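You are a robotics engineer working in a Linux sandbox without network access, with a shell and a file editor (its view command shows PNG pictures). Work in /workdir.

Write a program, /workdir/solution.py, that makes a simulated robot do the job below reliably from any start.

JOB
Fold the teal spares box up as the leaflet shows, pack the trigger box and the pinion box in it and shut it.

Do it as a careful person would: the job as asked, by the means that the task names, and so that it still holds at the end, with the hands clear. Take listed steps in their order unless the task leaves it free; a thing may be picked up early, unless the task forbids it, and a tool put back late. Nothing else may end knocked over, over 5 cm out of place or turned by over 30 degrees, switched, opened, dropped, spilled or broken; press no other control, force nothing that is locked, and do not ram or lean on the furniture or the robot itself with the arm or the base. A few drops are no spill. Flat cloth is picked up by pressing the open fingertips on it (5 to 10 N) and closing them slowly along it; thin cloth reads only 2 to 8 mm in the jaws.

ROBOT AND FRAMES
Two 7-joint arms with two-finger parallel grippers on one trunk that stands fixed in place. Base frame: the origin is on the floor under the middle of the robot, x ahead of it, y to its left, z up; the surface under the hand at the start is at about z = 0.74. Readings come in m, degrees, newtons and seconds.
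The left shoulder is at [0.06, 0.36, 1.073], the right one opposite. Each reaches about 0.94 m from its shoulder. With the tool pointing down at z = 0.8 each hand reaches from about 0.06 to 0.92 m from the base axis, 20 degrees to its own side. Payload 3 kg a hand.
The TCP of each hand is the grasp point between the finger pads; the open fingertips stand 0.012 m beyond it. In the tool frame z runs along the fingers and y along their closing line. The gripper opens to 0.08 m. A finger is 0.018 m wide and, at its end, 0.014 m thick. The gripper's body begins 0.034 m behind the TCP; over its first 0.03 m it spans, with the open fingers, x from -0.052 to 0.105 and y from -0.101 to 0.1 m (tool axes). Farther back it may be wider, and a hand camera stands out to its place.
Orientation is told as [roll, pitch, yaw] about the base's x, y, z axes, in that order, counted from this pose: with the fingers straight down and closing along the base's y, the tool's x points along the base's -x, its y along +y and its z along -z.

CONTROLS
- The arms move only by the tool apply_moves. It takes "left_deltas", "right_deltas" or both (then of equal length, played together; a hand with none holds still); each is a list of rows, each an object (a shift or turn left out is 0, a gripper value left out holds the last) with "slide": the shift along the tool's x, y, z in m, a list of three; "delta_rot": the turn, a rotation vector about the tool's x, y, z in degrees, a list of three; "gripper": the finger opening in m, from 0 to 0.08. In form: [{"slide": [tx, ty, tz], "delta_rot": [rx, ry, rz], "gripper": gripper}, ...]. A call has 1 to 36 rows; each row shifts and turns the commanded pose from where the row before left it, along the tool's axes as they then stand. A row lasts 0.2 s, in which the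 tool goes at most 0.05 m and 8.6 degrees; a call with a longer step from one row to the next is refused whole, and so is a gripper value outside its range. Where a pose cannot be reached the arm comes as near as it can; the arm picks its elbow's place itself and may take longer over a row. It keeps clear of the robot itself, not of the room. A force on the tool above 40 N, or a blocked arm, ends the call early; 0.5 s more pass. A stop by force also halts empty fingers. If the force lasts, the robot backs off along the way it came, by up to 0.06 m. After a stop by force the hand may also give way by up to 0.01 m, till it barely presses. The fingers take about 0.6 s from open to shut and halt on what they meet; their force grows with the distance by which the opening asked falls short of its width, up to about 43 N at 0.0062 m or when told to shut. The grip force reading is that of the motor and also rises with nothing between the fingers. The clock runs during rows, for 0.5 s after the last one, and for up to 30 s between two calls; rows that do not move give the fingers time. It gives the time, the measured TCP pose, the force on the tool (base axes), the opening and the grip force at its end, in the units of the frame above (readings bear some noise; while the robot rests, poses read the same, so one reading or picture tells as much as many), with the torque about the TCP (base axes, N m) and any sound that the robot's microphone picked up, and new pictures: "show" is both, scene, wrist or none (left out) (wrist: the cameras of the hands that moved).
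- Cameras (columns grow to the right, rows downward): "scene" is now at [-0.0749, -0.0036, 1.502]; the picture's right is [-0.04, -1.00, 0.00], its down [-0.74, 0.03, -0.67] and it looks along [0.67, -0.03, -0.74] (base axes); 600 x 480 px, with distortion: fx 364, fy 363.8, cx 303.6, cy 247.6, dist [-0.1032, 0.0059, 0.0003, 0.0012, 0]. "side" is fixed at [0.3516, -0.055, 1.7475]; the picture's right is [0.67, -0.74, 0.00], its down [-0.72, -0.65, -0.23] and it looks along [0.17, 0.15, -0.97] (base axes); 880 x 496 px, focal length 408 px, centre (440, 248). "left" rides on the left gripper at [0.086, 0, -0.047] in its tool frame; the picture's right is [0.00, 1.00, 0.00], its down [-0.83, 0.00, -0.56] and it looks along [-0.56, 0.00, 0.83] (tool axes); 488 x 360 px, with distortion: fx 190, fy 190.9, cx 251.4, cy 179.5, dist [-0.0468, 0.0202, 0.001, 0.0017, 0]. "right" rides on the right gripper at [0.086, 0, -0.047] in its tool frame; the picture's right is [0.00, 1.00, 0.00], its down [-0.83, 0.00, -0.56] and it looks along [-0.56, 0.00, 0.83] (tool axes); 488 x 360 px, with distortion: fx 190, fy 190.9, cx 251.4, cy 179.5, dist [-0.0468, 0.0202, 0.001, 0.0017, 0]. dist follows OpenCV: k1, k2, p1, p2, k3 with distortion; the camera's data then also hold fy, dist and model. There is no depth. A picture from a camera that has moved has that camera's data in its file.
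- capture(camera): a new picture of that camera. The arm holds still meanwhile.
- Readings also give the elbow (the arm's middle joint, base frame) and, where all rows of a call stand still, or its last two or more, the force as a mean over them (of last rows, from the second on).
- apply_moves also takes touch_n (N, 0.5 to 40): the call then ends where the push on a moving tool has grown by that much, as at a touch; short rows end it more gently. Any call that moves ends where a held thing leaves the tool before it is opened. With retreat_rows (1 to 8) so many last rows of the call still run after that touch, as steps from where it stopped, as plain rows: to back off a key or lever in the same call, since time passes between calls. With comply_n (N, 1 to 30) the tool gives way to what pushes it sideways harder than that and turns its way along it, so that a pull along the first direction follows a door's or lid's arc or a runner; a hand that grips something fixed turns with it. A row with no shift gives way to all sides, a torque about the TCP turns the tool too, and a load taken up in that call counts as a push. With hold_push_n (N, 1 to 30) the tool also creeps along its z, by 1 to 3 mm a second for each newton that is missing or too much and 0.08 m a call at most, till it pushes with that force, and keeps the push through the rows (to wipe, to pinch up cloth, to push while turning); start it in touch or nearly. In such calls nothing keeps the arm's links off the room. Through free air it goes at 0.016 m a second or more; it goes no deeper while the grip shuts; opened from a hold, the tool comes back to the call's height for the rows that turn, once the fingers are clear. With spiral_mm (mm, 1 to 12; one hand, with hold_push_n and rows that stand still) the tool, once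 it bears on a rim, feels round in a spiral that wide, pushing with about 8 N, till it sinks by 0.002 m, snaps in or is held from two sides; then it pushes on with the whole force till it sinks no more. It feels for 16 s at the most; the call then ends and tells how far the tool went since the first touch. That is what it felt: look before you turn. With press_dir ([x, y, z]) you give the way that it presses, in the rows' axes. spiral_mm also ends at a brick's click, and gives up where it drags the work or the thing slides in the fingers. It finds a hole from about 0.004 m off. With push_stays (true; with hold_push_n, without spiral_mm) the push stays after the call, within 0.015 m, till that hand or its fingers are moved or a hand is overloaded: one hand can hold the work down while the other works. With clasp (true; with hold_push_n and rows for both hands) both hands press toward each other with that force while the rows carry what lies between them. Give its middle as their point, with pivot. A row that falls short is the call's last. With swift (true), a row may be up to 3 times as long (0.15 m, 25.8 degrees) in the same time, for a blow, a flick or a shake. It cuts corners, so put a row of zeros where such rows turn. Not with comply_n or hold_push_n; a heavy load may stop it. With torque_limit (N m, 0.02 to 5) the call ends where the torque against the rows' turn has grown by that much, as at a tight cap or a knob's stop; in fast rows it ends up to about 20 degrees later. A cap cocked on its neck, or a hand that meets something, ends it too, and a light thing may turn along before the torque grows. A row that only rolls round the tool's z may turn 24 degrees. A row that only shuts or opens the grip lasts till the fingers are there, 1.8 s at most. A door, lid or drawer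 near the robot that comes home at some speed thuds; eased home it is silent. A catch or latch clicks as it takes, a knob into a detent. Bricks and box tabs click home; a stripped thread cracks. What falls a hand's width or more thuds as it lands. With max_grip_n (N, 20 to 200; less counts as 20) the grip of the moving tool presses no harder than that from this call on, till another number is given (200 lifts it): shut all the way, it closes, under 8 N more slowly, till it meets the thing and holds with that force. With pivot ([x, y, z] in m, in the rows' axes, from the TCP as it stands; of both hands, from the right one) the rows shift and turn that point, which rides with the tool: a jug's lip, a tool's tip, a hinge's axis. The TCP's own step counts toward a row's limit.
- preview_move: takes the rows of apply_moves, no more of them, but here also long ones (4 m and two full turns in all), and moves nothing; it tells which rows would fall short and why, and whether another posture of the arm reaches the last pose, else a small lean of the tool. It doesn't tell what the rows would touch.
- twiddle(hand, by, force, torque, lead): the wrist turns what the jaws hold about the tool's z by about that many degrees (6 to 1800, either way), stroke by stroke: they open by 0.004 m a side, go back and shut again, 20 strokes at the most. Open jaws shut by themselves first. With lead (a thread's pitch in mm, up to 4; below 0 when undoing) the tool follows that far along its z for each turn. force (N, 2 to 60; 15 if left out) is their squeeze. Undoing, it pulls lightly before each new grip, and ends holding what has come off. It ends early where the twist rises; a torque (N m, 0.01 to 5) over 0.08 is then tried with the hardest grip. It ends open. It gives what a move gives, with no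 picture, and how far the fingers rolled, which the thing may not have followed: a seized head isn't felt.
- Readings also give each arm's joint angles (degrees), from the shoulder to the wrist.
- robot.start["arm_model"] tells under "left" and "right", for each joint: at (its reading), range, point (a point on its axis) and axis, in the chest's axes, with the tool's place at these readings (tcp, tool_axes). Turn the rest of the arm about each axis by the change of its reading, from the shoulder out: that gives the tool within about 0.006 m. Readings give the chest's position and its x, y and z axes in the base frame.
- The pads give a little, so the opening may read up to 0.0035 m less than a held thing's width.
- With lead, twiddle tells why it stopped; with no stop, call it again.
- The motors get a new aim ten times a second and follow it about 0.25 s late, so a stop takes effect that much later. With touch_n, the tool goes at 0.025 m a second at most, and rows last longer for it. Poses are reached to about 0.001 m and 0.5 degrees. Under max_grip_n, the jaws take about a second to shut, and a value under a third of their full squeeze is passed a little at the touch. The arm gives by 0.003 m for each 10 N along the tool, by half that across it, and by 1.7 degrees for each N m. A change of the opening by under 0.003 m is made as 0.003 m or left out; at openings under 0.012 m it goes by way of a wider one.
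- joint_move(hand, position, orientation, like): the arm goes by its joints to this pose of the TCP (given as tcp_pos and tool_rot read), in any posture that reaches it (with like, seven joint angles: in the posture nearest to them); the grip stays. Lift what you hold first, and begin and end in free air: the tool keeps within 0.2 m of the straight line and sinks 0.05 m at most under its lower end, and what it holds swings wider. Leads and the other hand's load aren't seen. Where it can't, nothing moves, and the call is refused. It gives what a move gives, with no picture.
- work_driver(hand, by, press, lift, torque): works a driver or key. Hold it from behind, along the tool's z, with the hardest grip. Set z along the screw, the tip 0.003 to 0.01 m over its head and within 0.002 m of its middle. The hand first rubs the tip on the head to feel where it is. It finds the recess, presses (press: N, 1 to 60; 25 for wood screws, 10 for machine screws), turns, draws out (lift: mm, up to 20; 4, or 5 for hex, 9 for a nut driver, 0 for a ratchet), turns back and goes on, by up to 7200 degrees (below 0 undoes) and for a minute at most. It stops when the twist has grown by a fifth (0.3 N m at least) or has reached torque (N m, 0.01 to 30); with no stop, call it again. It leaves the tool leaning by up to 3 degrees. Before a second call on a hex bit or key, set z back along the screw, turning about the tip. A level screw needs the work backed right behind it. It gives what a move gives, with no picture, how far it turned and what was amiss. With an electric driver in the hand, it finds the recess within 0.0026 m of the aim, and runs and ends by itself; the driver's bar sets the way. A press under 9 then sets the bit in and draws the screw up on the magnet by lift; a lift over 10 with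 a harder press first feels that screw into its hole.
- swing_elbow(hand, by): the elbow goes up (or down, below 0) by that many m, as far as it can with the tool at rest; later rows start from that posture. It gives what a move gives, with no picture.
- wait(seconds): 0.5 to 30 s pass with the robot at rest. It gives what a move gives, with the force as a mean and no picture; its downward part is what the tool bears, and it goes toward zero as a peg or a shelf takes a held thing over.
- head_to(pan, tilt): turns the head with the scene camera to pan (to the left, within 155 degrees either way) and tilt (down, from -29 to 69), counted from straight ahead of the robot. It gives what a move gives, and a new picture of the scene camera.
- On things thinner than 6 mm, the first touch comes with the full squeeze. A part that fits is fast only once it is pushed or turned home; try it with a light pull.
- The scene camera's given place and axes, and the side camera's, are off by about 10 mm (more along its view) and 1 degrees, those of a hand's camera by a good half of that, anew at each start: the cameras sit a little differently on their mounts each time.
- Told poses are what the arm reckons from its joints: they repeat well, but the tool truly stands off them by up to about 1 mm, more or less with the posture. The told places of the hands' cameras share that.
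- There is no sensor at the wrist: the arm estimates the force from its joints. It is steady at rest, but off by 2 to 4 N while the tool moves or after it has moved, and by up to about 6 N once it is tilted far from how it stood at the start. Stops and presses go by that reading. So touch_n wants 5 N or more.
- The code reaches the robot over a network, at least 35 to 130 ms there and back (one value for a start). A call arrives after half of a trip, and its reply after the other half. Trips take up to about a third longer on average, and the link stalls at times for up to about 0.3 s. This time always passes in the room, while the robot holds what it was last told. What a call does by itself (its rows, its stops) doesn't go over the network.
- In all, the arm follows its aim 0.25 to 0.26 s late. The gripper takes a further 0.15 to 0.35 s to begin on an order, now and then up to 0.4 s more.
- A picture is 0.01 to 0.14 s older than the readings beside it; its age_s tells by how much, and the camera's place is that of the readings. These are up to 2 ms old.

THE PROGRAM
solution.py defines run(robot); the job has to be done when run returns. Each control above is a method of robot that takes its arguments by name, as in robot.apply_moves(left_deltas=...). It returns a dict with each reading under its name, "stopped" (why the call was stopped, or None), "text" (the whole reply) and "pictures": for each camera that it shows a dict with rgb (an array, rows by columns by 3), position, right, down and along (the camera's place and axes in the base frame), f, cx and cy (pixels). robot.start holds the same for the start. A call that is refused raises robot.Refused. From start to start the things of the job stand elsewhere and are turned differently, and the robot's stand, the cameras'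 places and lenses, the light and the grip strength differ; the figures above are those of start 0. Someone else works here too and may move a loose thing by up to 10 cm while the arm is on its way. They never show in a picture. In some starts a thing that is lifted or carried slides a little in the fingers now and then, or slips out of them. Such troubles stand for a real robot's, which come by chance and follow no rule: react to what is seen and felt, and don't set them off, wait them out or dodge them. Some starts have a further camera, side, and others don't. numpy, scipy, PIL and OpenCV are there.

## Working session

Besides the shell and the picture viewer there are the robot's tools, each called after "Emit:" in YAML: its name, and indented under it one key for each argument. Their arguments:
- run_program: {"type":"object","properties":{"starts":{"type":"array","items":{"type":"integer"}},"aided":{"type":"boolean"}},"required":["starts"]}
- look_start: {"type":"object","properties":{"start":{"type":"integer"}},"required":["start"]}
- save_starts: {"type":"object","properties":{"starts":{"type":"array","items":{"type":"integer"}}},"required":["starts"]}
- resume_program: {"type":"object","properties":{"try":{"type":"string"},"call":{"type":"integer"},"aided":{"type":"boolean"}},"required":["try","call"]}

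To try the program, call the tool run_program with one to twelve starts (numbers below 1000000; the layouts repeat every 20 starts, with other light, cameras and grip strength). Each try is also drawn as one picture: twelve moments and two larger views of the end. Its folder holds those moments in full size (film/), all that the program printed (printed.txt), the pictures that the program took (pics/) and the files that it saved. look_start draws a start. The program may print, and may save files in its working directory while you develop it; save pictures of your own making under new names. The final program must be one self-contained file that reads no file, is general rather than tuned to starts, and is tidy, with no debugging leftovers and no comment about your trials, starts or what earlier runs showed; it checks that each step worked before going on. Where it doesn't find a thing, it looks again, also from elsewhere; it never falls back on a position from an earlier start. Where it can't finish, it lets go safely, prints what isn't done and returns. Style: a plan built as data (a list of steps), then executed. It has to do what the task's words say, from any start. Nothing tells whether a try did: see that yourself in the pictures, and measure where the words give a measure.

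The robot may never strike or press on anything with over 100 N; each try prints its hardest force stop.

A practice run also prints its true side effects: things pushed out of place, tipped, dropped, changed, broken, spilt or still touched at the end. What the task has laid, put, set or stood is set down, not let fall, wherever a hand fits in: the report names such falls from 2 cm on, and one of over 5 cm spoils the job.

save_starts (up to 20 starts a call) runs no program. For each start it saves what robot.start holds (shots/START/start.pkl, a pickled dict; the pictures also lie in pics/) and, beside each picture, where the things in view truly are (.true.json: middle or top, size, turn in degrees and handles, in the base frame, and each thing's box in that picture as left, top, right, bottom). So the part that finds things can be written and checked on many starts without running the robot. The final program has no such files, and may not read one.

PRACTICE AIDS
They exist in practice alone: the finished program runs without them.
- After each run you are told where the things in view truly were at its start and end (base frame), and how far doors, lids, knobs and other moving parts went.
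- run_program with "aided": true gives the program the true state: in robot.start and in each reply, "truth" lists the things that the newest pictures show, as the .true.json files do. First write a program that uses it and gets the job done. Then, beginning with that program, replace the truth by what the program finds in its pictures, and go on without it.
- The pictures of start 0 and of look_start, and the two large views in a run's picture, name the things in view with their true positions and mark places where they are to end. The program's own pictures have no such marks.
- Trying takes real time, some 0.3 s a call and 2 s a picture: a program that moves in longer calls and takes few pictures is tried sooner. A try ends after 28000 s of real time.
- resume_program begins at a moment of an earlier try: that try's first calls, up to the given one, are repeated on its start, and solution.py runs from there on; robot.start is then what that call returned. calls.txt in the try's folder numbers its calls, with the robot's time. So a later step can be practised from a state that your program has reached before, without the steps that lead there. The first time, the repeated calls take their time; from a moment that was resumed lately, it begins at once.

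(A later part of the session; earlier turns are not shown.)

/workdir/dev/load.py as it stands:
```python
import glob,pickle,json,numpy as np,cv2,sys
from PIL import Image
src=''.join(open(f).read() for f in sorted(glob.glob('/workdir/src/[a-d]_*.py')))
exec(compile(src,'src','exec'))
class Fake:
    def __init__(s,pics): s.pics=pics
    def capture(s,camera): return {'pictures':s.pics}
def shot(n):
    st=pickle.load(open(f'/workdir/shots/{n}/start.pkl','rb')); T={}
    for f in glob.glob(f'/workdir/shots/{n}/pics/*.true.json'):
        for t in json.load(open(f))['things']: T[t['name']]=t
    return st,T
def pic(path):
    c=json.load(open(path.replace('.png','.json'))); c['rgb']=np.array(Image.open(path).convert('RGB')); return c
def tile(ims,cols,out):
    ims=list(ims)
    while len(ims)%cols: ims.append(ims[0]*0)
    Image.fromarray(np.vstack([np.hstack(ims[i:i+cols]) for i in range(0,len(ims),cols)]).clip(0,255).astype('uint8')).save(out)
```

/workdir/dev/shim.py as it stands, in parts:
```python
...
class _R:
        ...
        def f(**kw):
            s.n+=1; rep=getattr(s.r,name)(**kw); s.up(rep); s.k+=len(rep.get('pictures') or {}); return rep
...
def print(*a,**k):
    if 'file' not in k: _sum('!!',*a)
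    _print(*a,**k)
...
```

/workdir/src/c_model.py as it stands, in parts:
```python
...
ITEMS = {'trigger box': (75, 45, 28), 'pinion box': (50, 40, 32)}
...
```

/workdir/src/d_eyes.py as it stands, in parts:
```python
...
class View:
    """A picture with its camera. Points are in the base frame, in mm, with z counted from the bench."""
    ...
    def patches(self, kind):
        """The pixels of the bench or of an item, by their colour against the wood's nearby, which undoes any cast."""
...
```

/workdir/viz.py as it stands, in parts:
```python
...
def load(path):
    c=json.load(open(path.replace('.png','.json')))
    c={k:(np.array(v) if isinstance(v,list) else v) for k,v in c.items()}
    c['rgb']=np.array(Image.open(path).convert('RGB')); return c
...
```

```bash
cd /workdir && cat dev/mk.py dev/shim.py dev/lg.sh; ls runs | tail -8; ls runs/076_start13; DROP="FBE|NBE|FFE|NFE|FS|NS" W=200 dev/lg.sh 076_start13 "^## 17" 120
```

```text
#!/usr/bin/env python3
# mk.py [final] [truth] [stop=NAME] [resume=TRY:STEP]
import sys,glob,json
A=dict((a.split('=')+[1])[:2] for a in sys.argv[1:])
src=''.join(open(f).read() for f in sorted(glob.glob('/workdir/src/[a-z]_*.py')))
if 'final' not in A:
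    R=None
    if 'drop' in A:
        def key(n): c=[t for f in glob.glob(f'/workdir/shots/{int(n)%20}/pics/*scene.true.json') for t in json.load(open(f))['things'] if t['name']=='teal spares box'][0]['centre']; return (round(c[0]*1000),round(c[1]*1000))
        A['drop']={key(p.split('/')[0]):p.split('/')[1] for p in A['drop'].split(';')}
    if 'resume' in A:
        t,i=A['resume'].split(':'); t=glob.glob(f'/workdir/runs/{t}*')[0]
        R=[r for r in map(json.loads,open(t+'/data.jsonl')) if r['kind']=='step' and r['i']==int(i)][0]; print('resume',t,'call',R['n'])
    src+=f"\nTRUTH={'truth' in A}; STOP={A.get('stop')!r}; RESUME={R!r}; DROP={A.get('drop')!r}\n"+open('/workdir/dev/shim.py').read()
compile(src,'s','exec'); open('/workdir/solution.py','w').write(src)


# ================= dev shim
import json as _json, sys as _sys, traceback as _tb
_L=open('log.txt','w'); _S=open('sum.txt','w'); _D=open('data.jsonl','w')
def _log(*a): print(*a,file=_L,flush=True)
def _sum(*a): print(*a,file=_S,flush=True); _log('##',*a)
_fm=lambda v,k=0: '('+' '.join(f'{x:.{k}f}' for x in v)+')'
_SH={'far side':'FS','near side':'NS','far front ear':'FFE','near front ear':'NFE','far back ear':'FBE','near back ear':'NBE','front wall':'FW','wall top':'WT','inner wall':'IW','back wall':'BW','lid':'LID','far wing':'FWG','near wing':'NWG','flap':'FL'}
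_TN={n:'teal spares box '+n.replace('far','right').replace('near','left').replace('wing','lid wing').replace('flap','lid flap') for n in _SH}
class _R:
    def __init__(s,r): s.r=r; s.start=r.start; s.Refused=r.Refused; s.n=RESUME['n'] if RESUME else 0; s.k=0; s.th={}; s.up(r.start)
    def up(s,rep): s.seen={t['name']:t for t in rep.get('truth',[])}; s.th.update(s.seen)
    def __getattr__(s,name):
        def f(**kw):
            s.n+=1; rep=getattr(s.r,name)(**kw); s.up(rep); s.k+=len(rep.get('pictures') or {}); return rep
        return f
    def box(s):
        b=s.th.get('teal spares box')
        if not b: return None
        A=[(0,0)]; Q=[np.array(b['centre'][:2])*1000]
        for k,v in {'near side':(-91.5,0),'far side':(91.5,0),'front wall':(0,-81.5),'back wall':(0,81.5)}.items():
            if _TN[k] in s.seen: A.append(v); Q.append(np.array(s.seen[_TN[k]]['pivot'][:2])*1000)
        A=np.array(A,float); Q=np.array(Q); y=wrap(b['yaw'],180)
        if len(A)>=4:
            a=A-A.mean(0); q=Q-Q.mean(0); y=np.clip(np.degrees(np.arctan2((a[:,0]*q[:,1]-a[:,1]*q[:,0]).sum(),(a*q).sum())),y-.5,y+.5)
        return vec(*(Q.mean(0)-turn(Z,y)[:2,:2]@A.mean(0)),y)
    def angs(s): return {n:s.th[t]['now'] for n,t in _TN.items() if t in s.th}
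    def txt(s,frame):
        b=s.box()
        if b is None: return ''
        return f"b{_fm(relative(b,frame))} t{s.th['teal spares box'].get('tilt')} "+' '.join(f'{_SH[n]}{a:.0f}' for n,a in s.angs().items() if abs(a)>.5)
def _caller():
    f=_sys._getframe(2); o=[]
    while f:
        if f.f_code.co_qualname.startswith('Job.'): o.append(f'{f.f_code.co_name}:{f.f_lineno}')
        f=f.f_back
    return o[0] if o else ''
def _wrap(cls,name):
    def deco(g):
        old=getattr(cls,name); setattr(cls,name,lambda s,*a,**k: g(old,s,*a,**k))
    return deco
def _rep(s,hs,tag):
    st=s.state; ex=[l for l in st['text'].split('\n') if not l.startswith(('time','left_','right_','chest','head pan','left joints','right joints','truth','stops so far'))]
    print(_json.dumps(dict(kind='q',n=s.robot.n,tag=tag,q=[st[h+'_joint angles'] for h in HANDS])),file=_D,flush=True)
    _log(f'[{s.robot.n}] {tag}',*[f'{h[0]}{_fm(s.pose(h).at)} F{_fm(s.force(h))} g{s.gap(h):.0f}' for h in HANDS if h in hs or np.linalg.norm(s.force(h))>9],'CLICK'*st['text'].count('click'),s.robot.txt(s.frame) if not tag.startswith(('carry','bring')) else ' '.join(f"{n[0]}{_fm(s.from_base(vec(*t['centre'])*1000,np.eye(3)).at)}y{wrap(t['yaw']-s.frame[2],180):.0f}t{t.get('tilt')}" for n,t in s.robot.seen.items() if n in ITEMS),('TOUCH' if 'changed by as much' in st['stopped'] else 'STOP '+st['stopped'][:150]) if st['stopped'] else ' | '.join(ex)[:200])
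@_wrap(Arms,'play')
def _(old,s,paths,*a,**k):
    tag=_caller()
    try: return old(s,paths,*a,**k)
    finally: _rep(s,list(paths),tag)
_drops=[]
@_wrap(Arms,'go')
def _(old,s,h,*p,**k):
    if _drops and _caller().startswith('bring') and k.get('step')==20 and p[0].at[2]>50 and p[0].rot is None and abs(relative(s.frame,s.robot.box())[1])<60:
        d=_drops.pop(0)
        if d[0]=='-': return old(s,h,*p,**k)
        rows=s.rows(h,p,20); bx=s.robot.box(); yy=lambda r: relative((*r[1][0][:2],0),bx)[1]
        a,ra=s.from_base(*s.aim[h])[:2]; y0,y1=yy((0,s.aim[h])),yy(rows[-1]); f=(float(d[0])-y0)/(y1-y0)
        tw=np.zeros(3)
        old(s,h,Pose(a+f*(vec(*p[0].at)-a),ra@turn(tw*f)@turn(Z,float(d[1]) if d[1:] else 0))); old(s,h,Pose(gap=s.gap(h)+12),STILL,STILL); old(s,h,Pose(gap=0),STILL)
        t=s.robot.th; _sum('DROP',d,*[f"{n[0]}{_fm([*relative((t[n]['centre'][0]*1000,t[n]['centre'][1]*1000,t[n]['yaw']),bx),t[n]['centre'][2]*1000-740])}t{t[n].get('tilt')}" for n in ITEMS if n in t])
        return 'slip'
    return old(s,h,*p,**k)
@_wrap(Arms,'travel')
def _(old,s,h,*a,**k):
    tag=_caller()
    try: return old(s,h,*a,**k)
    finally: _rep(s,[h],'T '+tag)
def _rec(s,kind,k0,**kw): print(_json.dumps(dict(kind=kind,k0=k0,k1=s.robot.k,bench=s.bench,mounts=s.mounts,tbox=s.robot.box(),tang=s.robot.angs(),**kw),default=lambda a:a.tolist()),file=_D,flush=True)
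def _err(s): 
    b=s.robot.box(); return _fm(relative(s.box,b),1) if b is not None else _fm(s.box,1)
@_wrap(Eyes,'calibrate')
def _(old,s,views):
    b0=s.box.copy(); ok=old(s,views); _rec(s,'cal',s.robot.k-len(views),box=b0)
    _sum('cal',ok,'err',_err(s),f'bench {s.bench:.1f}',_fm([s.agreement([v]) for v in views],2)); return ok
@_wrap(Eyes,'follow_box')
def _(old,s,creases=(),lost=False):
    k0,b0,a0=s.robot.k,s.box.copy(),dict(s.angles); ag=[]
    oa=s.agreement; s.agreement=lambda v: ag.append(oa(v)) or ag[-1]
    ok=old(s,creases,lost); del s.agreement; _rec(s,'follow',k0,box=b0,angles=a0,creases=creases); T=s.robot.angs()
    _sum('  look',ok,f'{ag[-1]:.2f}','err',_err(s),*[f"{_SH[n]}{s.angles[n]:.0f}"+(f"/{T[n]:.0f}" if n in T else '') for n in _SH if n in creases or abs(s.angles[n]-T.get(n,s.angles[n]))>4])
    if TRUTH and T:
        s.angles.update(T); s.box=s.robot.box(); return True
    return ok
@_wrap(Eyes,'view')
def _(old,s,c):
    v=old(s,c); v.n=s.robot.n; return v
@_wrap(Eyes,'find_item')
def _(old,s,name,views=None):
    views=views or [s.view('scene')]; it=old(s,name,views); t=s.robot.th.get(name); cam=views[0].camera
    _rec(s,'item',s.robot.k-len(views),name=name,camera=cam,true=t,fallen=name in s.fallen,box=s.box,angles=s.angles)
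    ts=vec(t['centre'][0]*1000,t['centre'][1]*1000,t['yaw']) if t else vec(0,0,0)
    bad=it is None or (t and (np.hypot(*(it.spot-ts)[:2])>(9 if cam=='scene' else 4) or it.pitch or t['tilt']%180))
    (_sum if bad else _log)('  item',name[0],cam,None if it is None else f"{_fm([*(it.spot-ts)[:2],wrap(it.spot[2]-ts[2],180)],1)} w{it.size[1]} p{it.pitch:.0f} z{it.z:.0f}",'true',_fm(relative(ts,s.box)),t and f"t{t['tilt']} z{t['centre'][2]*1000-s.bench:.0f}")
    return it
_run,_carry=run,carry_out
def carry_out(job,step,**k):
    e=job.eyes; i=[p.name for p in PLAN].index(step.name)
    if RESUME and i<RESUME['i']: return
    if RESUME and i==RESUME['i']:
        e.bench=job.arms.bench=RESUME['bench']; e.mounts.update({c:np.array(m) for c,m in RESUME['mounts'].items()}); e.angles.update(RESUME['angles'])
        e.box=job.arms.frame=np.array(RESUME['box']); job.work_place=RESUME['wp'] and np.array(RESUME['wp'])
    if STOP and step.name.startswith(STOP): raise SystemExit
    print(_json.dumps(dict(kind='step',i=i,n=job.robot.n,bench=e.bench,mounts=e.mounts,angles=e.angles,box=e.box,wp=job.work_place),default=lambda a:a.tolist()),file=_D,flush=True)
    _sum(f'{i} @{job.robot.n} {step.name}'); return _carry(job,step,**({'attempts':12} if DROP and step.name.startswith('pack') else k))
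_print=print
def print(*a,**k):
    if 'file' not in k: _sum('!!',*a)
    _print(*a,**k)
def run(robot):
    if DROP:
        c=[t for t in robot.start['truth'] if t['name']=='teal spares box'][0]['centre'] if not RESUME else (0,0)
        _drops.extend(d.split(':') for k,v in DROP.items() if RESUME or np.hypot(k[0]-c[0]*1000,k[1]-c[1]*1000)<3 for d in v.split(','))
    try: _run(_R(robot))
    except SystemExit: pass
    except Exception: _sum(_tb.format_exc()); raise
#!/bin/bash
# lg.sh RUN [from-pattern] [n] : compact log
d=$(ls -d /workdir/runs/$1* | head -1)
awk -v p="$2" 'p==""||$0~p{f=1} f' $d/log.txt | sed -E "s/ (${DROP:-FBE|NBE})-?[0-9]+//g; s/ t0 / /; s/roll_inner_wall|raise_back_wall|raise_front_wall|lay_lid_back|stand_lid_up|leave_back_wall//; s/-0([ )])/0\1/g; s/  +/ /g; s/\(the readings.*//; s/; the commanded.*//" | cut -c1-${W:-190} | head -${3:-60}
073_start19
074_start22
074_start23
074_start24
074_start25
074_start26
075_start13
076_start13
calls.txt
data.jsonl
film
film.png
log.txt
pics
printed.txt
solution.py
sum.txt
## 17 @366 pack the trigger box
 item t scene (-3.1 0.9 -1.5) w45 p0 z16 true (-146 -281 134) z14
[368] T examine:1188 r(0 0 140) F(1 -2 -1) g80 b(147 275 0) FW89 WT90 IW90 BW42 LID21 FWG92 NWG90 FL65 
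[370] examine:1190 r(1 0 140) F(0 -3 -2) g80 b(147 275 0) FW89 WT90 IW90 BW42 LID21 FWG92 NWG90 FL65 
 item t right (-0.3 1.2 -0.5) w45 p0 z15 true (-146 -281 134) z14
[372] T carry:1223 r(0 0 137) F(1 -2 -1) g80 b(-100 294 46) FW89 WT90 IW90 BW42 LID21 FWG92 NWG90 FL65 
[373] carry:1224 r(0 0 55) F(1 -2 -1) g67 t(1 -1 14)y1t0 p(146 107 16)y46t0 
[374] carry:1225 r(0 0 7) F(2 -2 -1) g67 t(1 -1 14)y1t0 p(146 107 16)y46t0 
[375] bring:1216 r(0 0 7) F(1 -1 -1) g44 t(1 1 14)y1t0 p(146 107 16)y46t0 
[376] bring:1216 r(0 0 72) F(2 -2 -3) g44 t(1 1 79)y-0t0 p(146 107 16)y46t0 
[377] bring:1216 r(-170 0 72) F(-2 -1 -2) g44 t(-170 -1 79)y0t0 p(-333 0 16)y89t0 
[378] bring:1216 r(-116 0 72) F(-1 -1 -3) g44 t(-115 0 79)y0t0 p(-333 0 16)y89t0 
[379] bring:1216 r(-116 0 72) F(-1 -2 -2) g56 t(-189 -2 14)y1t180 p(-333 0 16)y89t0 
[380] bring:1216 r(-116 0 72) F(-1 -2 -2) g0 t(-189 -2 14)y1t180 p(-333 0 16)y89t0 
## DROP ['-90'] t(38 -164 92 14)t180 p(37 -307 0 16)t0
## !! pack the trigger box: the trigger box is not in the jaws
[381] let_go:1283 r(-116 0 170) F(-2 0 -2) g0 b(-26 35 -90) FW89 WT90 IW90 BW42 LID21 FWG92 NWG90 FL65 
[382] stand_aside:790 l(450 430 280) F(-1 -1 1) g80 r(420 -429 282) F(1 -1 -1) g80 b(509 84 8) FW89 WT90 IW90 BW42 LID21 FWG92 NWG90 FL65 
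[383] T inspect:831 r(0 -130 170) F(1 -1 -2) g80 b(-2 -5 0) FW89 WT90 IW90 BW42 LID21 FWG92 NWG90 FL65 
[384] T inspect:832 l(0 330 269) F(-1 1 0) g80 b(-2 -5 0) FW89 WT90 IW90 BW42 LID21 FWG92 NWG90 FL65 
## look True 0.87 err (1.1 3.1 0.0)/85/86 FW85/89
 item t scene (-0.3 -0.4 0.6) w45 p0 z16 true (37 -167 92) t180 z14
[389] T examine:1188 r(0 1 141) F(0 -2 -2) g80 b(-38 164 0) FW89 WT90 IW90 BW42 LID21 FWG92 NWG90 FL65 
[391] examine:1190 r(0 0 140) F(0 -2 -2) g80 b(-38 164 0) FW89 WT90 IW90 BW42 LID21 FWG92 NWG90 FL65 
 item t right (-0.8 1.3 -0.7) w45 p0 z16 true (37 -167 92) t180 z14
[393] T carry:1223 r(0 -1 137) F(-2 0 -1) g80 b(163 35 -91) FW89 WT90 IW90 BW42 LID21 FWG92 NWG90 FL65 
[394] carry:1224 r(0 0 55) F(-2 0 -1) g67 t(-1 -1 14)y1t180 p(-145 3 16)y89t0 
[395] carry:1225 r(0 -1 7) F(-1 0 -1) g67 t(-1 -1 14)y1t180 p(-145 3 16)y89t0 
[396] bring:1216 r(0 0 7) F(-1 0 -1) g44 t(-1 -1 14)y1t180 p(-145 3 16)y89t0 
[397] bring:1216 r(0 -1 72) F(-2 0 -2) g44 t(-2 -2 79)y-0t180 p(-145 3 16)y89t0 
[398] bring:1216 r(-171 -1 72) F(-2 -1 -3) g44 t(-172 -1 79)y1t180 p(-331 -3 16)y90t0 
[399] bring:1216 r(-100 -1 72) F(-3 1 -2) g44 t(-101 -1 79)y-0t180 p(-331 -3 16)y90t0 
[400] bring:1216 r(-100 0 72) F(-2 1 -1) g56 t(-102 -1 62)y-0t179 p(-331 -3 16)y90t0 
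[401] bring:1216 r(-100 0 72) F(-2 1 -1) g43 t(-102 -1 62)y-0t179 p(-331 -3 16)y90t0 
## DROP ['-76'] t(35 -78 90 62)t179 p(37 -307 0 16)t0
[403] bring:1216 r(-44 0 72) F(-2 0 -2) g43 t(-47 -1 61)y-0t179 p(-331 -3 16)y90t0 
[404] bring:1216 r(-44 0 72) F(-2 0 -2) g55 t(-46 -1 17)y-0t180 p(-331 -3 16)y90t0 
[405] bring:1216 r(-44 0 72) F(-2 0 -3) g0 t(-46 -1 17)y-0t180 p(-331 -3 16)y90t0 
## DROP ['-20'] t(35 -22 90 17)t180 p(37 -307 0 16)t0
## !! pack the trigger box: the trigger box is not in the jaws
[406] let_go:1283 r(-45 0 170) F(-3 -1 -2) g0 b(-24 34 -90) FW89 WT90 IW90 BW42 LID21 FWG92 NWG90 FL65 
[407] stand_aside:790 l(450 430 280) F(0 0 0) g80 r(420 -429 281) F(2 0 -3) g80 b(509 84 8) FW89 WT90 IW90 BW42 LID21 FWG92 NWG90 FL65 
[408] T inspect:831 r(1 -130 170) F(0 -2 -1) g80 b(-1 -3 0) FW89 WT90 IW90 BW42 LID21 FWG92 NWG90 FL65 
[409] T inspect:832 l(0 330 271) F(0 1 0) g80 b(-1 -3 0) FW89 WT90 IW90 BW42 LID21 FWG92 NWG90 FL65 
## look True 0.88 err (0.9 3.2 -0.0)/85/86 FW85/89
 item t scene (7.2 0.8 2.4) w45 p0 z15 true (34 -25 90) t180 z17
[414] T examine:1188 r(0 0 140) F(-1 -2 -2) g80 b(-42 22 0) FW89 WT90 IW90 BW42 LID21 FWG92 NWG90 FL65 
[416] examine:1190 r(0 0 140) F(0 -2 -2) g80 b(-42 22 0) FW89 WT90 IW90 BW42 LID21 FWG92 NWG90 FL65 
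 item t right (0.3 1.1 0.3) w45 p0 z16 true (34 -25 90) t180 z17
[418] T carry:1223 r(0 0 137) F(-2 1 -2) g80 b(20 36 -90) FW89 WT90 IW90 BW42 LID21 FWG92 NWG90 FL65 
[419] carry:1224 r(0 0 55) F(-2 0 -2) g67 t(-1 0 17)y-0t180 p(-286 -2 16)y90t0 
[420] carry:1225 r(0 0 16) F(-1 0 -1) g67 t(-1 0 17)y1t180 p(-286 -2 16)y90t0 TOUCH
## !! pack the trigger box: the fingers met something on their way down to the trigger box
[421] let_go:1283 r(1 -1 170) F(-1 0 -1) g67 b(20 35 -90) FW89 WT90 IW90 BW42 LID21 FWG92 NWG90 FL65 
[422] stand_aside:790 l(450 430 280) F(-1 1 1) g80 r(420 -431 281) F(1 -2 -2) g80 b(510 84 9) FW89 WT90 IW90 BW42 LID21 FWG92 NWG90 FL65 
[423] T inspect:831 r(0 -130 170) F(0 -2 -1) g80 b(0 -4 0) FW89 WT90 IW90 BW42 LID21 FWG92 NWG90 FL65 
[424] T inspect:832 l(1 330 270) F(1 1 0) g80 b(0 -4 0) FW89 WT90 IW90 BW42 LID21 FWG92 NWG90 FL65 
## look True 0.89 err (0.6 3.4 0.0)/85/86 FW85/89
 item t scene (7.2 0.8 1.4) w45 p0 z15 true (33 -25 90) t180 z17
[429] T examine:1188 r(0 -1 140) F(0 0 0) g80 b(-41 22 0) FW89 WT90 IW90 BW42 LID21 FWG92 NWG90 FL65 
[431] examine:1190 r(0 -1 140) F(-1 -2 -2) g80 b(-41 22 0) FW89 WT90 IW90 BW42 LID21 FWG92 NWG90 FL65 
 item t right (0.5 2.0 -0.7) w45 p0 z16 true (33 -25 90) t180 z17
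[433] T carry:1223 r(0 0 137) F(-1 0 -2) g80 b(19 35 -90) FW89 WT90 IW90 BW42 LID21 FWG92 NWG90 FL65 
[434] carry:1224 r(0 0 55) F(-1 0 -2) g67 t(-2 1 17)y1t180 p(-287 -2 16)y90t0 
[435] carry:1225 r(0 0 16) F(-2 0 0) g67 t(-2 0 17)y1t180 p(-287 -2 16)y90t0 TOUCH
## !! pack the trigger box: the fingers met something on their way down to the trigger box
[436] let_go:1283 r(-1 1 170) F(-1 1 -2) g67 b(19 34 -90) FW89 WT90 IW90 BW41 LID21 FWG92 NWG90 FL65 
[437] stand_aside:790 l(450 430 280) F(0 1 1) g80 r(422 -429 280) F(1 -2 -1) g80 b(511 84 9) FW89 WT90 IW90 BW41 LID21 FWG92 NWG90 FL65 
[438] T inspect:831 r(0 -130 170) F(1 -1 -1) g80 b(0 -4 0) FW89 WT90 IW90 BW41 LID21 FWG92 NWG90 FL65 
[439] T inspect:832 l(0 330 270) F(0 1 1) g80 b(0 -4 0) FW89 WT90 IW90 BW41 LID21 FWG92 NWG90 FL65 
## look True 0.89 err (0.8 3.5 0.1)/85/86
 item t scene (6.9 1.0 0.7) w45 p0 z15 true (33 -25 90) t180 z17
[444] T examine:1188 r(0 -1 140) F(0 -3 -2) g80 b(-41 21 0) FW89 WT90 IW90 BW41 LID21 FWG92 NWG90 FL65 
[446] examine:1190 r(0 0 141) F(1 -2 -1) g80 b(-41 21 0) FW89 WT90 IW90 BW41 LID21 FWG92 NWG90 FL65 
 item t right (1.0 1.8 -1.0) w45 p0 z16 true (33 -25 90) t180 z17
[448] T carry:1223 r(0 0 137) F(-2 -1 -2) g80 b(19 35 -89) FW89 WT90 IW90 BW41 LID21 FWG92 NWG90 FL65 
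[449] carry:1224 r(0 0 55) F(-3 -1 -1) g67 t(-2 1 17)y1t180 p(-287 -2 16)y90t0 
[450] carry:1225 r(0 0 16) F(-1 -1 0) g67 t(-2 0 17)y1t180 p(-287 -2 16)y90t0 TOUCH
## !! pack the trigger box: the fingers met something on their way down to the trigger box
[451] let_go:1283 r(0 -1 170) F(-2 -1 -2) g67 b(19 35 -89) FW89 WT90 IW90 BW41 LID21 FWG92 NWG90 FL65 
[452] stand_aside:790 l(450 430 280) F(0 0 0) g80 r(419 -429 282) F(0 -1 -1) g80 b(512 84 9) FW89 WT90 IW90 BW41 LID21 FWG92 NWG90 FL65 
[453] T inspect:831 r(0 -131 170) F(1 -3 0) g80 b(0 -4 0) FW89 WT90 IW90 BW41 LID21 FWG92 NWG90 FL65 
[454] T inspect:832 l(0 330 270) F(1 1 1) g80 b(0 -4 0) FW89 WT90 IW90 BW41 LID21 FWG92 NWG90 FL65 
## look True 0.88 err (1.3 3.4 0.1)/85/86 FW85/89
 item t scene (7.3 0.7 -0.4) w45 p0 z15 true (33 -25 90) t180 z17
[459] T examine:1188 r(0 1 140) F(-1 -3 -2) g80 b(-42 22 0) FW89 WT90 IW90 BW41 LID21 FWG92 NWG90 FL65 
[461] examine:1190 r(0 0 140) F(0 -2 -1) g80 b(-42 22 0) FW89 WT90 IW90 BW41 LID21 FWG92 NWG90 FL65 
 item t right (1.2 1.9 -0.5) w45 p0 z16 true (33 -25 90) t180 z17
[463] T carry:1223 r(0 0 137) F(-2 0 -1) g80 b(20 36 -90) FW89 WT90 IW90 BW41 LID21 FWG92 NWG90 FL65 
[464] carry:1224 r(0 1 55) F(-2 0 -1) g67 t(-2 1 17)y1t180 p(-287 1 16)y90t0 
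[465] carry:1225 r(0 -1 16) F(-2 0 -1) g67 t(-2 -1 17)y1t180 p(-287 1 16)y90t0 TOUCH
## !! pack the trigger box: the fingers met something on their way down to the trigger box
[466] let_go:1283 r(0 -1 170) F(-1 0 -1) g67 b(20 34 -90) FW89 WT90 IW90 BW41 LID20 FWG92 NWG90 FL65 
[467] stand_aside:790 l(450 430 280) F(0 0 1) g80 r(421 -429 279) F(0 -2 0) g80 b(513 84 9) FW89 WT90 IW90 BW41 LID20 FWG92 NWG90 FL65 
[468] T inspect:831 r(0 -130 170) F(0 -1 -1) g80 b(1 -3 0) FW89 WT90 IW90 BW41 LID20 FWG92 NWG90 FL65 
[469] T inspect:832 l(0 329 270) F(0 1 1) g80 b(1 -3 0) FW89 WT90 IW90 BW41 LID20 FWG92 NWG90 FL65 
## look True 0.87 err (0.7 3.9 0.1)/85/86 FW85/89
 item t scene (6.8 1.3 1.2) w45 p0 z15 true (34 -26 90) t180 z17
[474] T examine:1188 r(0 0 140) F(0 -2 -2) g80 b(-42 22 0) FW89 WT90 IW90 BW41 LID20 FWG92 NWG90 FL65 
[476] examine:1190 r(-1 0 140) F(1 -1 -2) g80 b(-42 22 0) FW89 WT90 IW90 BW41 LID20 FWG92 NWG90 FL65 
 item t right (0.2 1.8 -0.5) w45 p0 z16 true (34 -26 90) t180 z17
[478] T carry:1223 r(-1 0 137) F(-1 -1 -2) g80 b(20 35 -90) FW89 WT90 IW90 BW41 LID20 FWG92 NWG90 FL65 
[479] carry:1224 r(1 1 56) F(-2 0 -2) g67 t(-2 0 17)y0t180 p(-287 3 16)y89t0 
[480] carry:1225 r(0 0 17) F(-2 -1 0) g67 t(-2 0 17)y0t180 p(-287 3 16)y89t0 TOUCH
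## !! pack the trigger box: the fingers met something on their way down to the trigger box
[481] let_go:1283 r(0 -1 169) F(-2 -1 -2) g67 b(20 35 -89) FW89 WT90 IW90 BW41 LID20 FWG92 NWG90 FL65 
[482] stand_aside:790 l(449 430 280) F(-1 0 1) g80 r(417 -429 281) F(1 -1 -2) g80 b(514 84 9) FW89 WT90 IW90 BW41 LID20 FWG92 NWG90 FL65 
[483] T inspect:831 r(0 -130 170) F(0 -2 -2) g80 b(0 -4 0) FW89 WT90 IW90 BW41 LID20 FWG92 NWG90 FL65 
[484] T inspect:832 l(0 330 270) F(-1 0 1) g80 b(0 -4 0) FW89 WT90 IW90 BW41 LID20 FWG92 NWG90 FL65 
## look True 0.87 err (0.8 2.9 -0.1)/85/86
 item t scene (7.2 1.6 0.8) w45 p0 z15 true (33 -25 90) t180 z17
[489] T examine:1188 r(0 0 140) F(1 -2 -1) g80 b(-41 22 0) FW89 WT90 IW90 BW41 LID20 FWG92 NWG90 FL65 
[491] examine:1190 r(0 0 140) F(1 -2 0) g80 b(-41 22 0) FW89 WT90 IW90 BW41 LID20 FWG92 NWG90 FL65 
 item t right (1.1 2.0 -0.1) w45 p0 z16 true (33 -25 90) t180 z17
[493] T carry:1223 r(0 0 137) F(-1 0 -1) g80 b(20 35 -90) FW89 WT90 IW90 BW41 LID20 FWG92 NWG90 FL65 
[494] carry:1224 r(0 0 55) F(-2 0 -2) g67 t(-2 1 17)y0t180 p(-287 6 16)y89t0 
[495] carry:1225 r(0 0 17) F(-2 -1 0) g67 t(-2 0 17)y0t180 p(-287 6 16)y89t0 TOUCH
## !! pack the trigger box: the fingers met something on their way down to the trigger box
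[496] let_go:1283 r(-1 0 170) F(-2 0 -2) g67 b(19 35 -90) FW89 WT90 IW90 BW40 LID20 FWG92 NWG90 FL65 
[497] stand_aside:790 l(450 430 280) F(0 1 1) g80 r(418 -428 280) F(1 -2 0) g80 b(515 84 9) FW89 WT90 IW90 BW40 LID20 FWG92 NWG90 FL65 
```

```bash
cd /workdir && grep -n -A60 "^18 " runs/076_start13/sum.txt | cut -c1-170 | head -70; cat dev/t8.py dev/t9.py
```

```text
30:18 @566 pack the pinion box
31-  item p scene None true (22 -310 -1) t0 z16
32-  look True 0.77 err (1.1 3.4 0.2) NFE81/90 FBE91/85 NBE95/86 FW85/89
33-  item p right None true (-36 -31 90) t0 z19
34-  item p scene None true (-36 -31 90) t0 z19
35-  item p scene None true (-36 -31 90) t0 z19
36-  item p right None true (-36 -31 90) t0 z19
37-  item p right None true (-36 -31 90) t0 z19
38-  item p right None true (-36 -31 90) t0 z19
39-  item p right None true (-36 -31 90) t0 z19
40-!! pack the pinion box: the pinion box is not to be seen
41-  look True 0.87 err (0.8 3.4 0.1) NFE82/90 FBE91/85 NBE96/86 FW85/89
42-  item p scene None true (-35 -31 91) t0 z19
43-  item p scene None true (-35 -31 91) t0 z19
44-  item p right None true (-35 -31 91) t0 z19
45-  item p right None true (-35 -31 91) t0 z19
46-  item p right None true (-35 -31 91) t0 z19
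47-  item p right None true (-35 -31 91) t0 z19
48-!! pack the pinion box: the pinion box is not to be seen
49-  look True 0.86 err (0.9 3.4 0.2) NFE82/90 FBE91/85 NBE96/86 FW85/89
50-  item p scene None true (-35 -31 91) t0 z19
51-  item p scene None true (-35 -31 91) t0 z19
52-  item p right None true (-35 -31 91) t0 z19
53-  item p right None true (-35 -31 91) t0 z19
54-  item p right None true (-35 -31 91) t0 z19
55-!! pack the pinion box: the fingers met something on their way down to the pinion box
56-  look True 0.86 err (0.8 3.3 -0.0) NFE81/90 FBE91/85 NBE96/86 FW85/89
57-  item p scene None true (-35 -31 91) t0 z19
58-  item p scene None true (-35 -31 91) t0 z19
59-  item p right None true (-35 -31 91) t0 z19
60-  item p right None true (-35 -31 91) t0 z19
61-  item p right None true (-35 -31 91) t0 z19
62-!! pack the pinion box: the fingers met something on their way down to the pinion box
63-  look True 0.87 err (0.8 3.0 -0.1) NFE82/90 FBE91/85 NBE95/86
64-  item p scene None true (-35 -30 91) t0 z19
65-  item p scene None true (-35 -30 91) t0 z19
66-  item p right None true (-35 -30 91) t0 z19
67-  item p right None true (-35 -30 91) t0 z19
68-  item p right None true (-35 -30 91) t0 z19
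69-!! pack the pinion box: the fingers met something on their way down to the pinion box
70-  look True 0.86 err (0.8 3.4 -0.1) NFE81/90 FBE90/85 NBE96/86 FW85/89 FWG96/92
71-  item p scene None true (-36 -31 91) t0 z19
72-  item p scene None true (-36 -31 91) t0 z19
73-  item p right None true (-36 -31 91) t0 z19
74-  item p right None true (-36 -31 91) t0 z19
75-  item p right None true (-36 -31 91) t0 z19
76-  item p right None true (-36 -31 91) t0 z19
77-!! pack the pinion box: the pinion box is not to be seen
78-  look True 0.87 err (0.8 3.0 -0.1) NFE82/90 FBE91/85 NBE96/86
79-  item p scene None true (-36 -30 91) t0 z19
80-  item p scene None true (-36 -30 91) t0 z19
81-  item p right None true (-36 -30 91) t0 z19
82-  item p right None true (-36 -30 91) t0 z19
83-  item p right None true (-36 -30 91) t0 z19
84-!! pack the pinion box: the fingers met something on their way down to the pinion box
85-  look True 0.87 err (0.8 3.2 -0.1) NFE81/90 FBE91/85 NBE96/86 FW85/89
86-  item p scene None true (-36 -31 91) t0 z19
87-  item p scene None true (-36 -31 91) t0 z19
88-  item p right None true (-36 -31 91) t0 z19
89-  item p right None true (-36 -31 91) t0 z19
90-  item p right None true (-36 -31 91) t0 z19
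# item fits on recorded looks: t8.py MODE RUNGLOB...
exec(open('dev/load.py').read())
import time
np.set_printoptions(precision=0,suppress=True,linewidth=200)
def looks(d):
    R=[r for r in map(json.loads,open(d+'/data.jsonl')) if r['kind']=='item' and r['true']]
    fs=sorted(f for f in glob.glob(d+'/pics/*.png') if not f.split('/')[-1].startswith('000_'))
    for r in R: r['d']=d; r['files']=r.get('files') or fs[r['k0']:r['k1']]
    return R
def views(r): return [View(f.split('_')[-1][:-4],pic(f),r['bench'],{c:np.array(m) for c,m in r['mounts'].items()}) for f in r['files']]
_fit=fit_item; last=[]
def fit_item(*a):
    f=_fit(*a); last.append(f[0]); return f
def test(r,vs):
    last.clear(); t0=time.time(); e=Eyes(None); e.fallen|=set(ITEMS) if r['true']['tilt'] or 'F' in sys.argv else set(); it=e.find_item(r['name'],vs); t=r['true']; c=vec(*t['centre'])*1000-Z*r['bench']
    if it is None: return None,f"{r['d'][5:]} {r['name'][0]} {[f.split('/')[-1][:-4] for f in r['files']]} None {c}"
    yaw=it.spot[2]+(90 if it.size!=ITEMS[r['name']] else 0); e=relative((*it.spot[:2],yaw),(*c[:2],t['yaw'])); e[2]=wrap(e[2],180)
    return (*e,it.pitch,it.z-c[2],min(last),t['tilt'],sorted(last+[99])[1],time.time()-t0),f"{r['d'][5:]} {r['name'][0]} {[f.split('/')[-1][:-4] for f in r['files']]} e{e} p{it.pitch:.0f}/{t['tilt']} z{it.z:.0f}/{c[2]:.0f} {it.size} m{np.round(sorted(last),2).tolist()[:3]}"
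if __name__=='__main__':
    R=[r for g in sys.argv[2:] for d in sorted(glob.glob(f'runs/{g}*')) for r in looks(d)]
    seen=set(); res={}
    for r in R:
        key=(r['d'],r['name'],r['camera'],tuple(r['true']['centre']))
        if key in seen or r['camera']!=sys.argv[1]: continue
        seen.add(key); v,txt=test(r,views(r)); res.setdefault(r['name'],[]).append(v)
        if v is None or np.hypot(*v[:2])>(9 if sys.argv[1]=='scene' else 5) or abs(abs(v[3])-v[6])>15 or v[5]>.95: print(txt)
    for n,v in res.items():
        v=np.array([x for x in v if x]); print(n,len(v),'med',np.round(np.median(abs(v),0),2).tolist(),'max',np.round(abs(v).max(0),2).tolist(),'second',v[v[:,6]==0,7].min())
__name__='x'; exec(open('dev/t8.py').read())
sel=[a.split(':') for a in sys.argv[1:]]; ims=[]
for d,f in sel:
    r=[r for r in looks('runs/'+d) if any(f in x for x in r['files'])][0]
    for v in views(r):
        t=r['true']; c=vec(*t['centre'])*1000-Z*r['bench']; m=v.patches(r['name'])
        u=np.round(v.project(c)).astype(int); K=4 if v.camera!='scene' else 8; H=180//K
        im=cv2.resize(np.clip(v.rgb*1.4,0,255).astype('uint8'),None,fx=K,fy=K,interpolation=cv2.INTER_NEAREST)
        cv2.drawContours(im,cv2.findContours(cv2.resize(m,None,fx=K,fy=K,interpolation=cv2.INTER_NEAREST),cv2.RETR_EXTERNAL,cv2.CHAIN_APPROX_NONE)[0],-1,(255,255,0))
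        if not t['tilt']:
            P=v.project(corners(Item(vec(*c[:2],t['yaw']),ITEMS[r['name']],0,c[2])))
            cv2.polylines(im,[cv2.convexHull(np.round((P+.5)*K-.5).astype(np.int32))],True,(255,0,255))
        im=np.pad(im,((200,200),(200,200),(0,0))); ims.append(im[u[1]*K+20:u[1]*K+380,u[0]*K+20:u[0]*K+380])
tile(ims,4,'pics/t.png')
```

```bash
cd /workdir && python3 - <<'E'
import json,glob
d='runs/076_start13'
R=[r for r in map(json.loads,open(d+'/data.jsonl')) if r['kind']=='item' and r['name'][0]=='p']
fs=sorted(f for f in glob.glob(d+'/pics/*.png') if not f.split('/')[-1].startswith('000_'))
for r in R[:12]: print(r['camera'],[f.split('/')[-1] for f in fs[r['k0']:r['k1']]])
E
```

```text
scene ['614_right.png']
scene ['615_scene.png']
right ['617_scene.png', '619_right.png']
right ['637_right.png', '639_right.png']
scene ['641_right.png']
scene ['642_scene.png']
right ['644_scene.png', '646_right.png']
right ['648_right.png', '650_right.png']
right ['652_right.png', '654_right.png']
right ['656_right.png', '658_right.png']
scene ['667_right.png']
scene ['668_scene.png']
```

```bash
cd /workdir && ls runs/076_start13/pics | grep png | tr '\n' ' ' | cut -c1-2500; echo; grep -n "^## 18" -A40 runs/076_start13/log.txt | cut -c1-100
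```

```text
414_right.png 415_scene.png 417_right.png 419_right.png 433_scene.png 434_left.png 435_right.png 436_scene.png 438_right.png 440_right.png 458_scene.png 459_left.png 460_right.png 461_scene.png 463_right.png 465_right.png 473_scene.png 474_left.png 475_right.png 476_scene.png 478_right.png 480_right.png 488_scene.png 489_left.png 490_right.png 491_scene.png 493_right.png 495_right.png 503_scene.png 504_left.png 505_right.png 506_scene.png 508_right.png 510_right.png 518_scene.png 519_left.png 520_right.png 521_scene.png 523_right.png 525_right.png 533_scene.png 534_left.png 535_right.png 536_scene.png 538_right.png 540_right.png 548_scene.png 549_left.png 550_right.png 551_scene.png 553_right.png 555_right.png 563_scene.png 564_left.png 565_right.png 566_scene.png 568_right.png 570_right.png 578_scene.png 579_left.png 580_right.png 581_scene.png 583_right.png 585_right.png 593_scene.png 594_left.png 595_right.png 596_scene.png 598_right.png 600_right.png 608_scene.png 609_left.png 610_right.png 612_right.png 614_right.png 615_scene.png 617_scene.png 619_right.png 621_right.png 635_scene.png 636_left.png 637_right.png 639_right.png 641_right.png 642_scene.png 644_scene.png 646_right.png 648_right.png 650_right.png 652_right.png 654_right.png 656_right.png 658_right.png 660_right.png 665_scene.png 666_left.png 667_right.png 668_scene.png 670_scene.png 672_right.png 674_right.png 676_right.png 678_right.png 680_right.png 682_right.png 684_right.png 686_right.png 691_scene.png 692_left.png 693_right.png 694_scene.png 696_scene.png 698_right.png 700_right.png 702_right.png 704_right.png 706_right.png 708_right.png 710_right.png 712_right.png 714_right.png 716_right.png 724_scene.png 725_left.png 726_right.png 727_scene.png 729_scene.png 731_right.png 733_right.png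 735_right.png 737_right.png 739_right.png 741_right.png 743_right.png 745_right.png 747_right.png 749_right.png 757_scene.png 758_left.png 759_right.png 760_scene.png 762_scene.png 764_right.png 766_right.png 768_right.png 770_right.png 772_right.png 774_right.png 776_right.png 778_right.png 780_right.png 782_right.png 790_scene.png 791_left.png 792_right.png 793_scene.png 795_scene.png 797_right.png 799_right.png 801_right.png 803_right.png 805_right.png 807_right.png 809_right.png 811_right.png 816_scene.png 817_left.png 818_right.png 819_scene.png 821_scene.png 823_right.png 825_right.png 827_right.png 829_right.png 831_right.png 833_right.png 835_right.png 837_right.png 839_right.png 841_right.png

179:## 18 @566 pack the pinion box
180-##   item p scene None true (22 -310 -1) t0 z16
181-[568] stand_aside:790 l(450 430 280) F(-0 1 1) g80 r(419 -430 281) F(0 -1 -0) g80  b(518 85 9) t
182-  item p scene (0.7 -2.2 -4.4) w40 p0 z17 true (22 -310 -1) t0 z16
183-[570] T examine:1188 r(0 -0 140) F(-1 -1 -1) g80  b(-23 309 -0) t0 FS89 NS90 NFE90 FBE85 NBE86 F
184-[572] examine:1190 r(-0 0 140) F(1 -2 -2) g80  b(-23 309 -0) t0 FS89 NS90 NFE90 FBE85 NBE86 FW89
185-  item p right (-0.5 1.3 -0.0) w40 p0 z17 true (22 -310 -1) t0 z16
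186-[574] T carry:1223 r(-0 -1 137) F(1 -2 -2) g80  b(-30 304 1) t0 FS89 NS90 NFE90 FBE85 NBE86 FW89
187-[575] carry:1224 r(-0 -0 55) F(-0 -1 -1) g62  t(5 284 17)y-89t180 p(0 -1 16)y0t0 
188-[576] carry:1225 r(0 -0 6) F(0 -2 -0) g62  t(5 284 17)y-89t180 p(0 -1 16)y0t0 
189-[577] bring:1216 r(0 -1 6) F(1 -3 -1) g40  t(5 284 17)y-89t180 p(0 -0 16)y0t0 
190-[578] bring:1216 r(-0 -1 71) F(1 -2 -2) g40  t(5 284 17)y-89t180 p(-1 -0 81)y0t0 
191-[579] bring:1216 r(-170 1 70) F(-2 -0 -2) g40  t(5 -70 17)y-0t180 p(-171 0 80)y-0t0 
192-[580] bring:1216 r(-0 1 70) F(-3 -0 -2) g40  t(5 -70 17)y-0t180 p(-0 0 80)y1t0 
193-[581] bring:1216 r(0 0 24) F(-2 -0 -3) g40  t(5 -70 17)y-0t180 p(-0 0 34)y1t0 
194-[582] carry:1236 r(-0 0 10) F(-2 -1 0) g40  t(5 -70 17)y-0t180 p(-1 -1 19)y1t0 TOUCH
195-[583] carry:1237 r(-0 0 10) F(-1 -1 -0) g48  t(5 -70 17)y-0t180 p(-1 -1 19)y1t0 
196-[584] carry:1241 r(-0 0 150) F(-1 -0 -2) g48  t(5 -70 17)y-0t180 p(-1 -1 19)y1t0 
197-[585] T inspect:831 r(0 -131 170) F(-0 -1 -2) g48  b(-1 -3 -0) t0 FS89 NS90 NFE90 FBE85 NBE86 FW
198-[586] T inspect:832 l(-0 330 270) F(0 0 1) g80  b(-1 -3 -0) t0 FS89 NS90 NFE90 FBE85 NBE86 FW89 
199-##   look True 0.77 err (1.1 3.4 0.2) NFE81/90 FBE91/85 NBE95/86 FW85/89
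200-[590] T examine:1188 r(-0 0 140) F(0 -2 -1) g48  b(-1 7 -0) t0 FS89 NS90 NFE90 FBE85 NBE86 FW89 
201-[592] examine:1190 r(-0 -0 140) F(1 -1 -2) g80  b(-1 7 -0) t0 FS89 NS90 NFE90 FBE85 NBE86 FW89 W
202-##   item p right None true (-36 -31 90) t0 z19
203-##   item p scene None true (-36 -31 90) t0 z19
204-[595] stand_aside:790 l(450 430 280) F(0 1 1) g80 r(420 -430 281) F(1 1 -1) g80  b(518 85 9) t0 
205-##   item p scene None true (-36 -31 90) t0 z19
206-[597] T examine:1188 r(-0 -0 140) F(1 -2 -1) g80  b(-1 247 -0) t0 FS89 NS90 NFE90 FBE85 NBE86 FW
207-[599] examine:1190 r(-0 -0 140) F(-0 -2 -0) g80  b(-1 247 -0) t0 FS89 NS90 NFE90 FBE85 NBE86 FW8
208-##   item p right None true (-36 -31 90) t0 z19
209-[601] T examine:1188 r(0 -1 140) F(0 -1 -1) g80  b(49 417 -1) t0 FS89 NS90 NFE90 FBE85 NBE86 FW8
210-[603] examine:1190 r(0 -0 140) F(0 -0 -1) g80  b(49 417 -1) t0 FS89 NS90 NFE90 FBE85 NBE86 FW89 
211-##   item p right None true (-36 -31 90) t0 z19
212-[605] T examine:1188 r(-0 -0 140) F(-0 -3 -1) g80  b(-121 247 -0) t0 FS89 NS90 NFE90 FBE85 NBE86
213-[607] examine:1190 r(0 0 140) F(0 -3 -1) g80  b(-121 247 -0) t0 FS89 NS90 NFE90 FBE85 NBE86 FW89
214-##   item p right None true (-36 -31 90) t0 z19
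215-[609] T examine:1188 r(0 -0 139) F(0 -2 -2) g80  b(-1 57 -0) t0 FS89 NS90 NFE90 FBE85 NBE86 FW89
216-[611] examine:1190 r(0 0 140) F(1 -1 -1) g80  b(-1 57 -0) t0 FS89 NS90 NFE90 FBE85 NBE86 FW89 WT
217-##   item p right None true (-36 -31 90) t0 z19
218-## !! pack the pinion box: the pinion box is not to be seen
219-[613] let_go:1283 r(-0 -0 171) F(1 -2 -2) g80  b(-1 57 -0) t0 FS89 NS90 NFE90 FBE85 NBE86 FW89 W
```

```bash
cd /workdir && cat dev/load.py; cat > dev/t10.py <<'E'
# t10.py DIR NAME files... : mask overlay
exec(open('dev/load.py').read())
d,name=sys.argv[1:3]; name=[n for n in ITEMS if n[0]==name][0]
R=[r for r in map(json.loads,open(f'runs/{d}/data.jsonl')) if 'mounts' in r][-1]
ims=[]
for f in sys.argv[3:]:
    f=glob.glob(f'runs/{d}/pics/{f}*.png')[0]
    v=View(f.split('_')[-1][:-4],pic(f),R['bench'],{c:np.array(m) for c,m in R['mounts'].items()}); K=2
    im=cv2.resize(np.clip(v.rgb*1.4,0,255).astype('uint8'),None,fx=K,fy=K,interpolation=cv2.INTER_NEAREST)
    cv2.drawContours(im,cv2.findContours(cv2.resize(v.patches(name),None,fx=K,fy=K,interpolation=cv2.INTER_NEAREST),cv2.RETR_EXTERNAL,cv2.CHAIN_APPROX_NONE)[0],-1,(255,255,0))
    ims.append(im[:720,:976])
tile(ims,2,'pics/t.png')
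E
python3 dev/t10.py 076_start13 p 639 641
```

```text
import glob,pickle,json,numpy as np,cv2,sys
from PIL import Image
src=''.join(open(f).read() for f in sorted(glob.glob('/workdir/src/[a-d]_*.py')))
exec(compile(src,'src','exec'))
class Fake:
    def __init__(s,pics): s.pics=pics
    def capture(s,camera): return {'pictures':s.pics}
def shot(n):
    st=pickle.load(open(f'/workdir/shots/{n}/start.pkl','rb')); T={}
    for f in glob.glob(f'/workdir/shots/{n}/pics/*.true.json'):
        for t in json.load(open(f))['things']: T[t['name']]=t
    return st,T
def pic(path):
    c=json.load(open(path.replace('.png','.json'))); c['rgb']=np.array(Image.open(path).convert('RGB')); return c
def tile(ims,cols,out):
    ims=list(ims)
    while len(ims)%cols: ims.append(ims[0]*0)
    Image.fromarray(np.vstack([np.hstack(ims[i:i+cols]) for i in range(0,len(ims),cols)]).clip(0,255).astype('uint8')).save(out)
```

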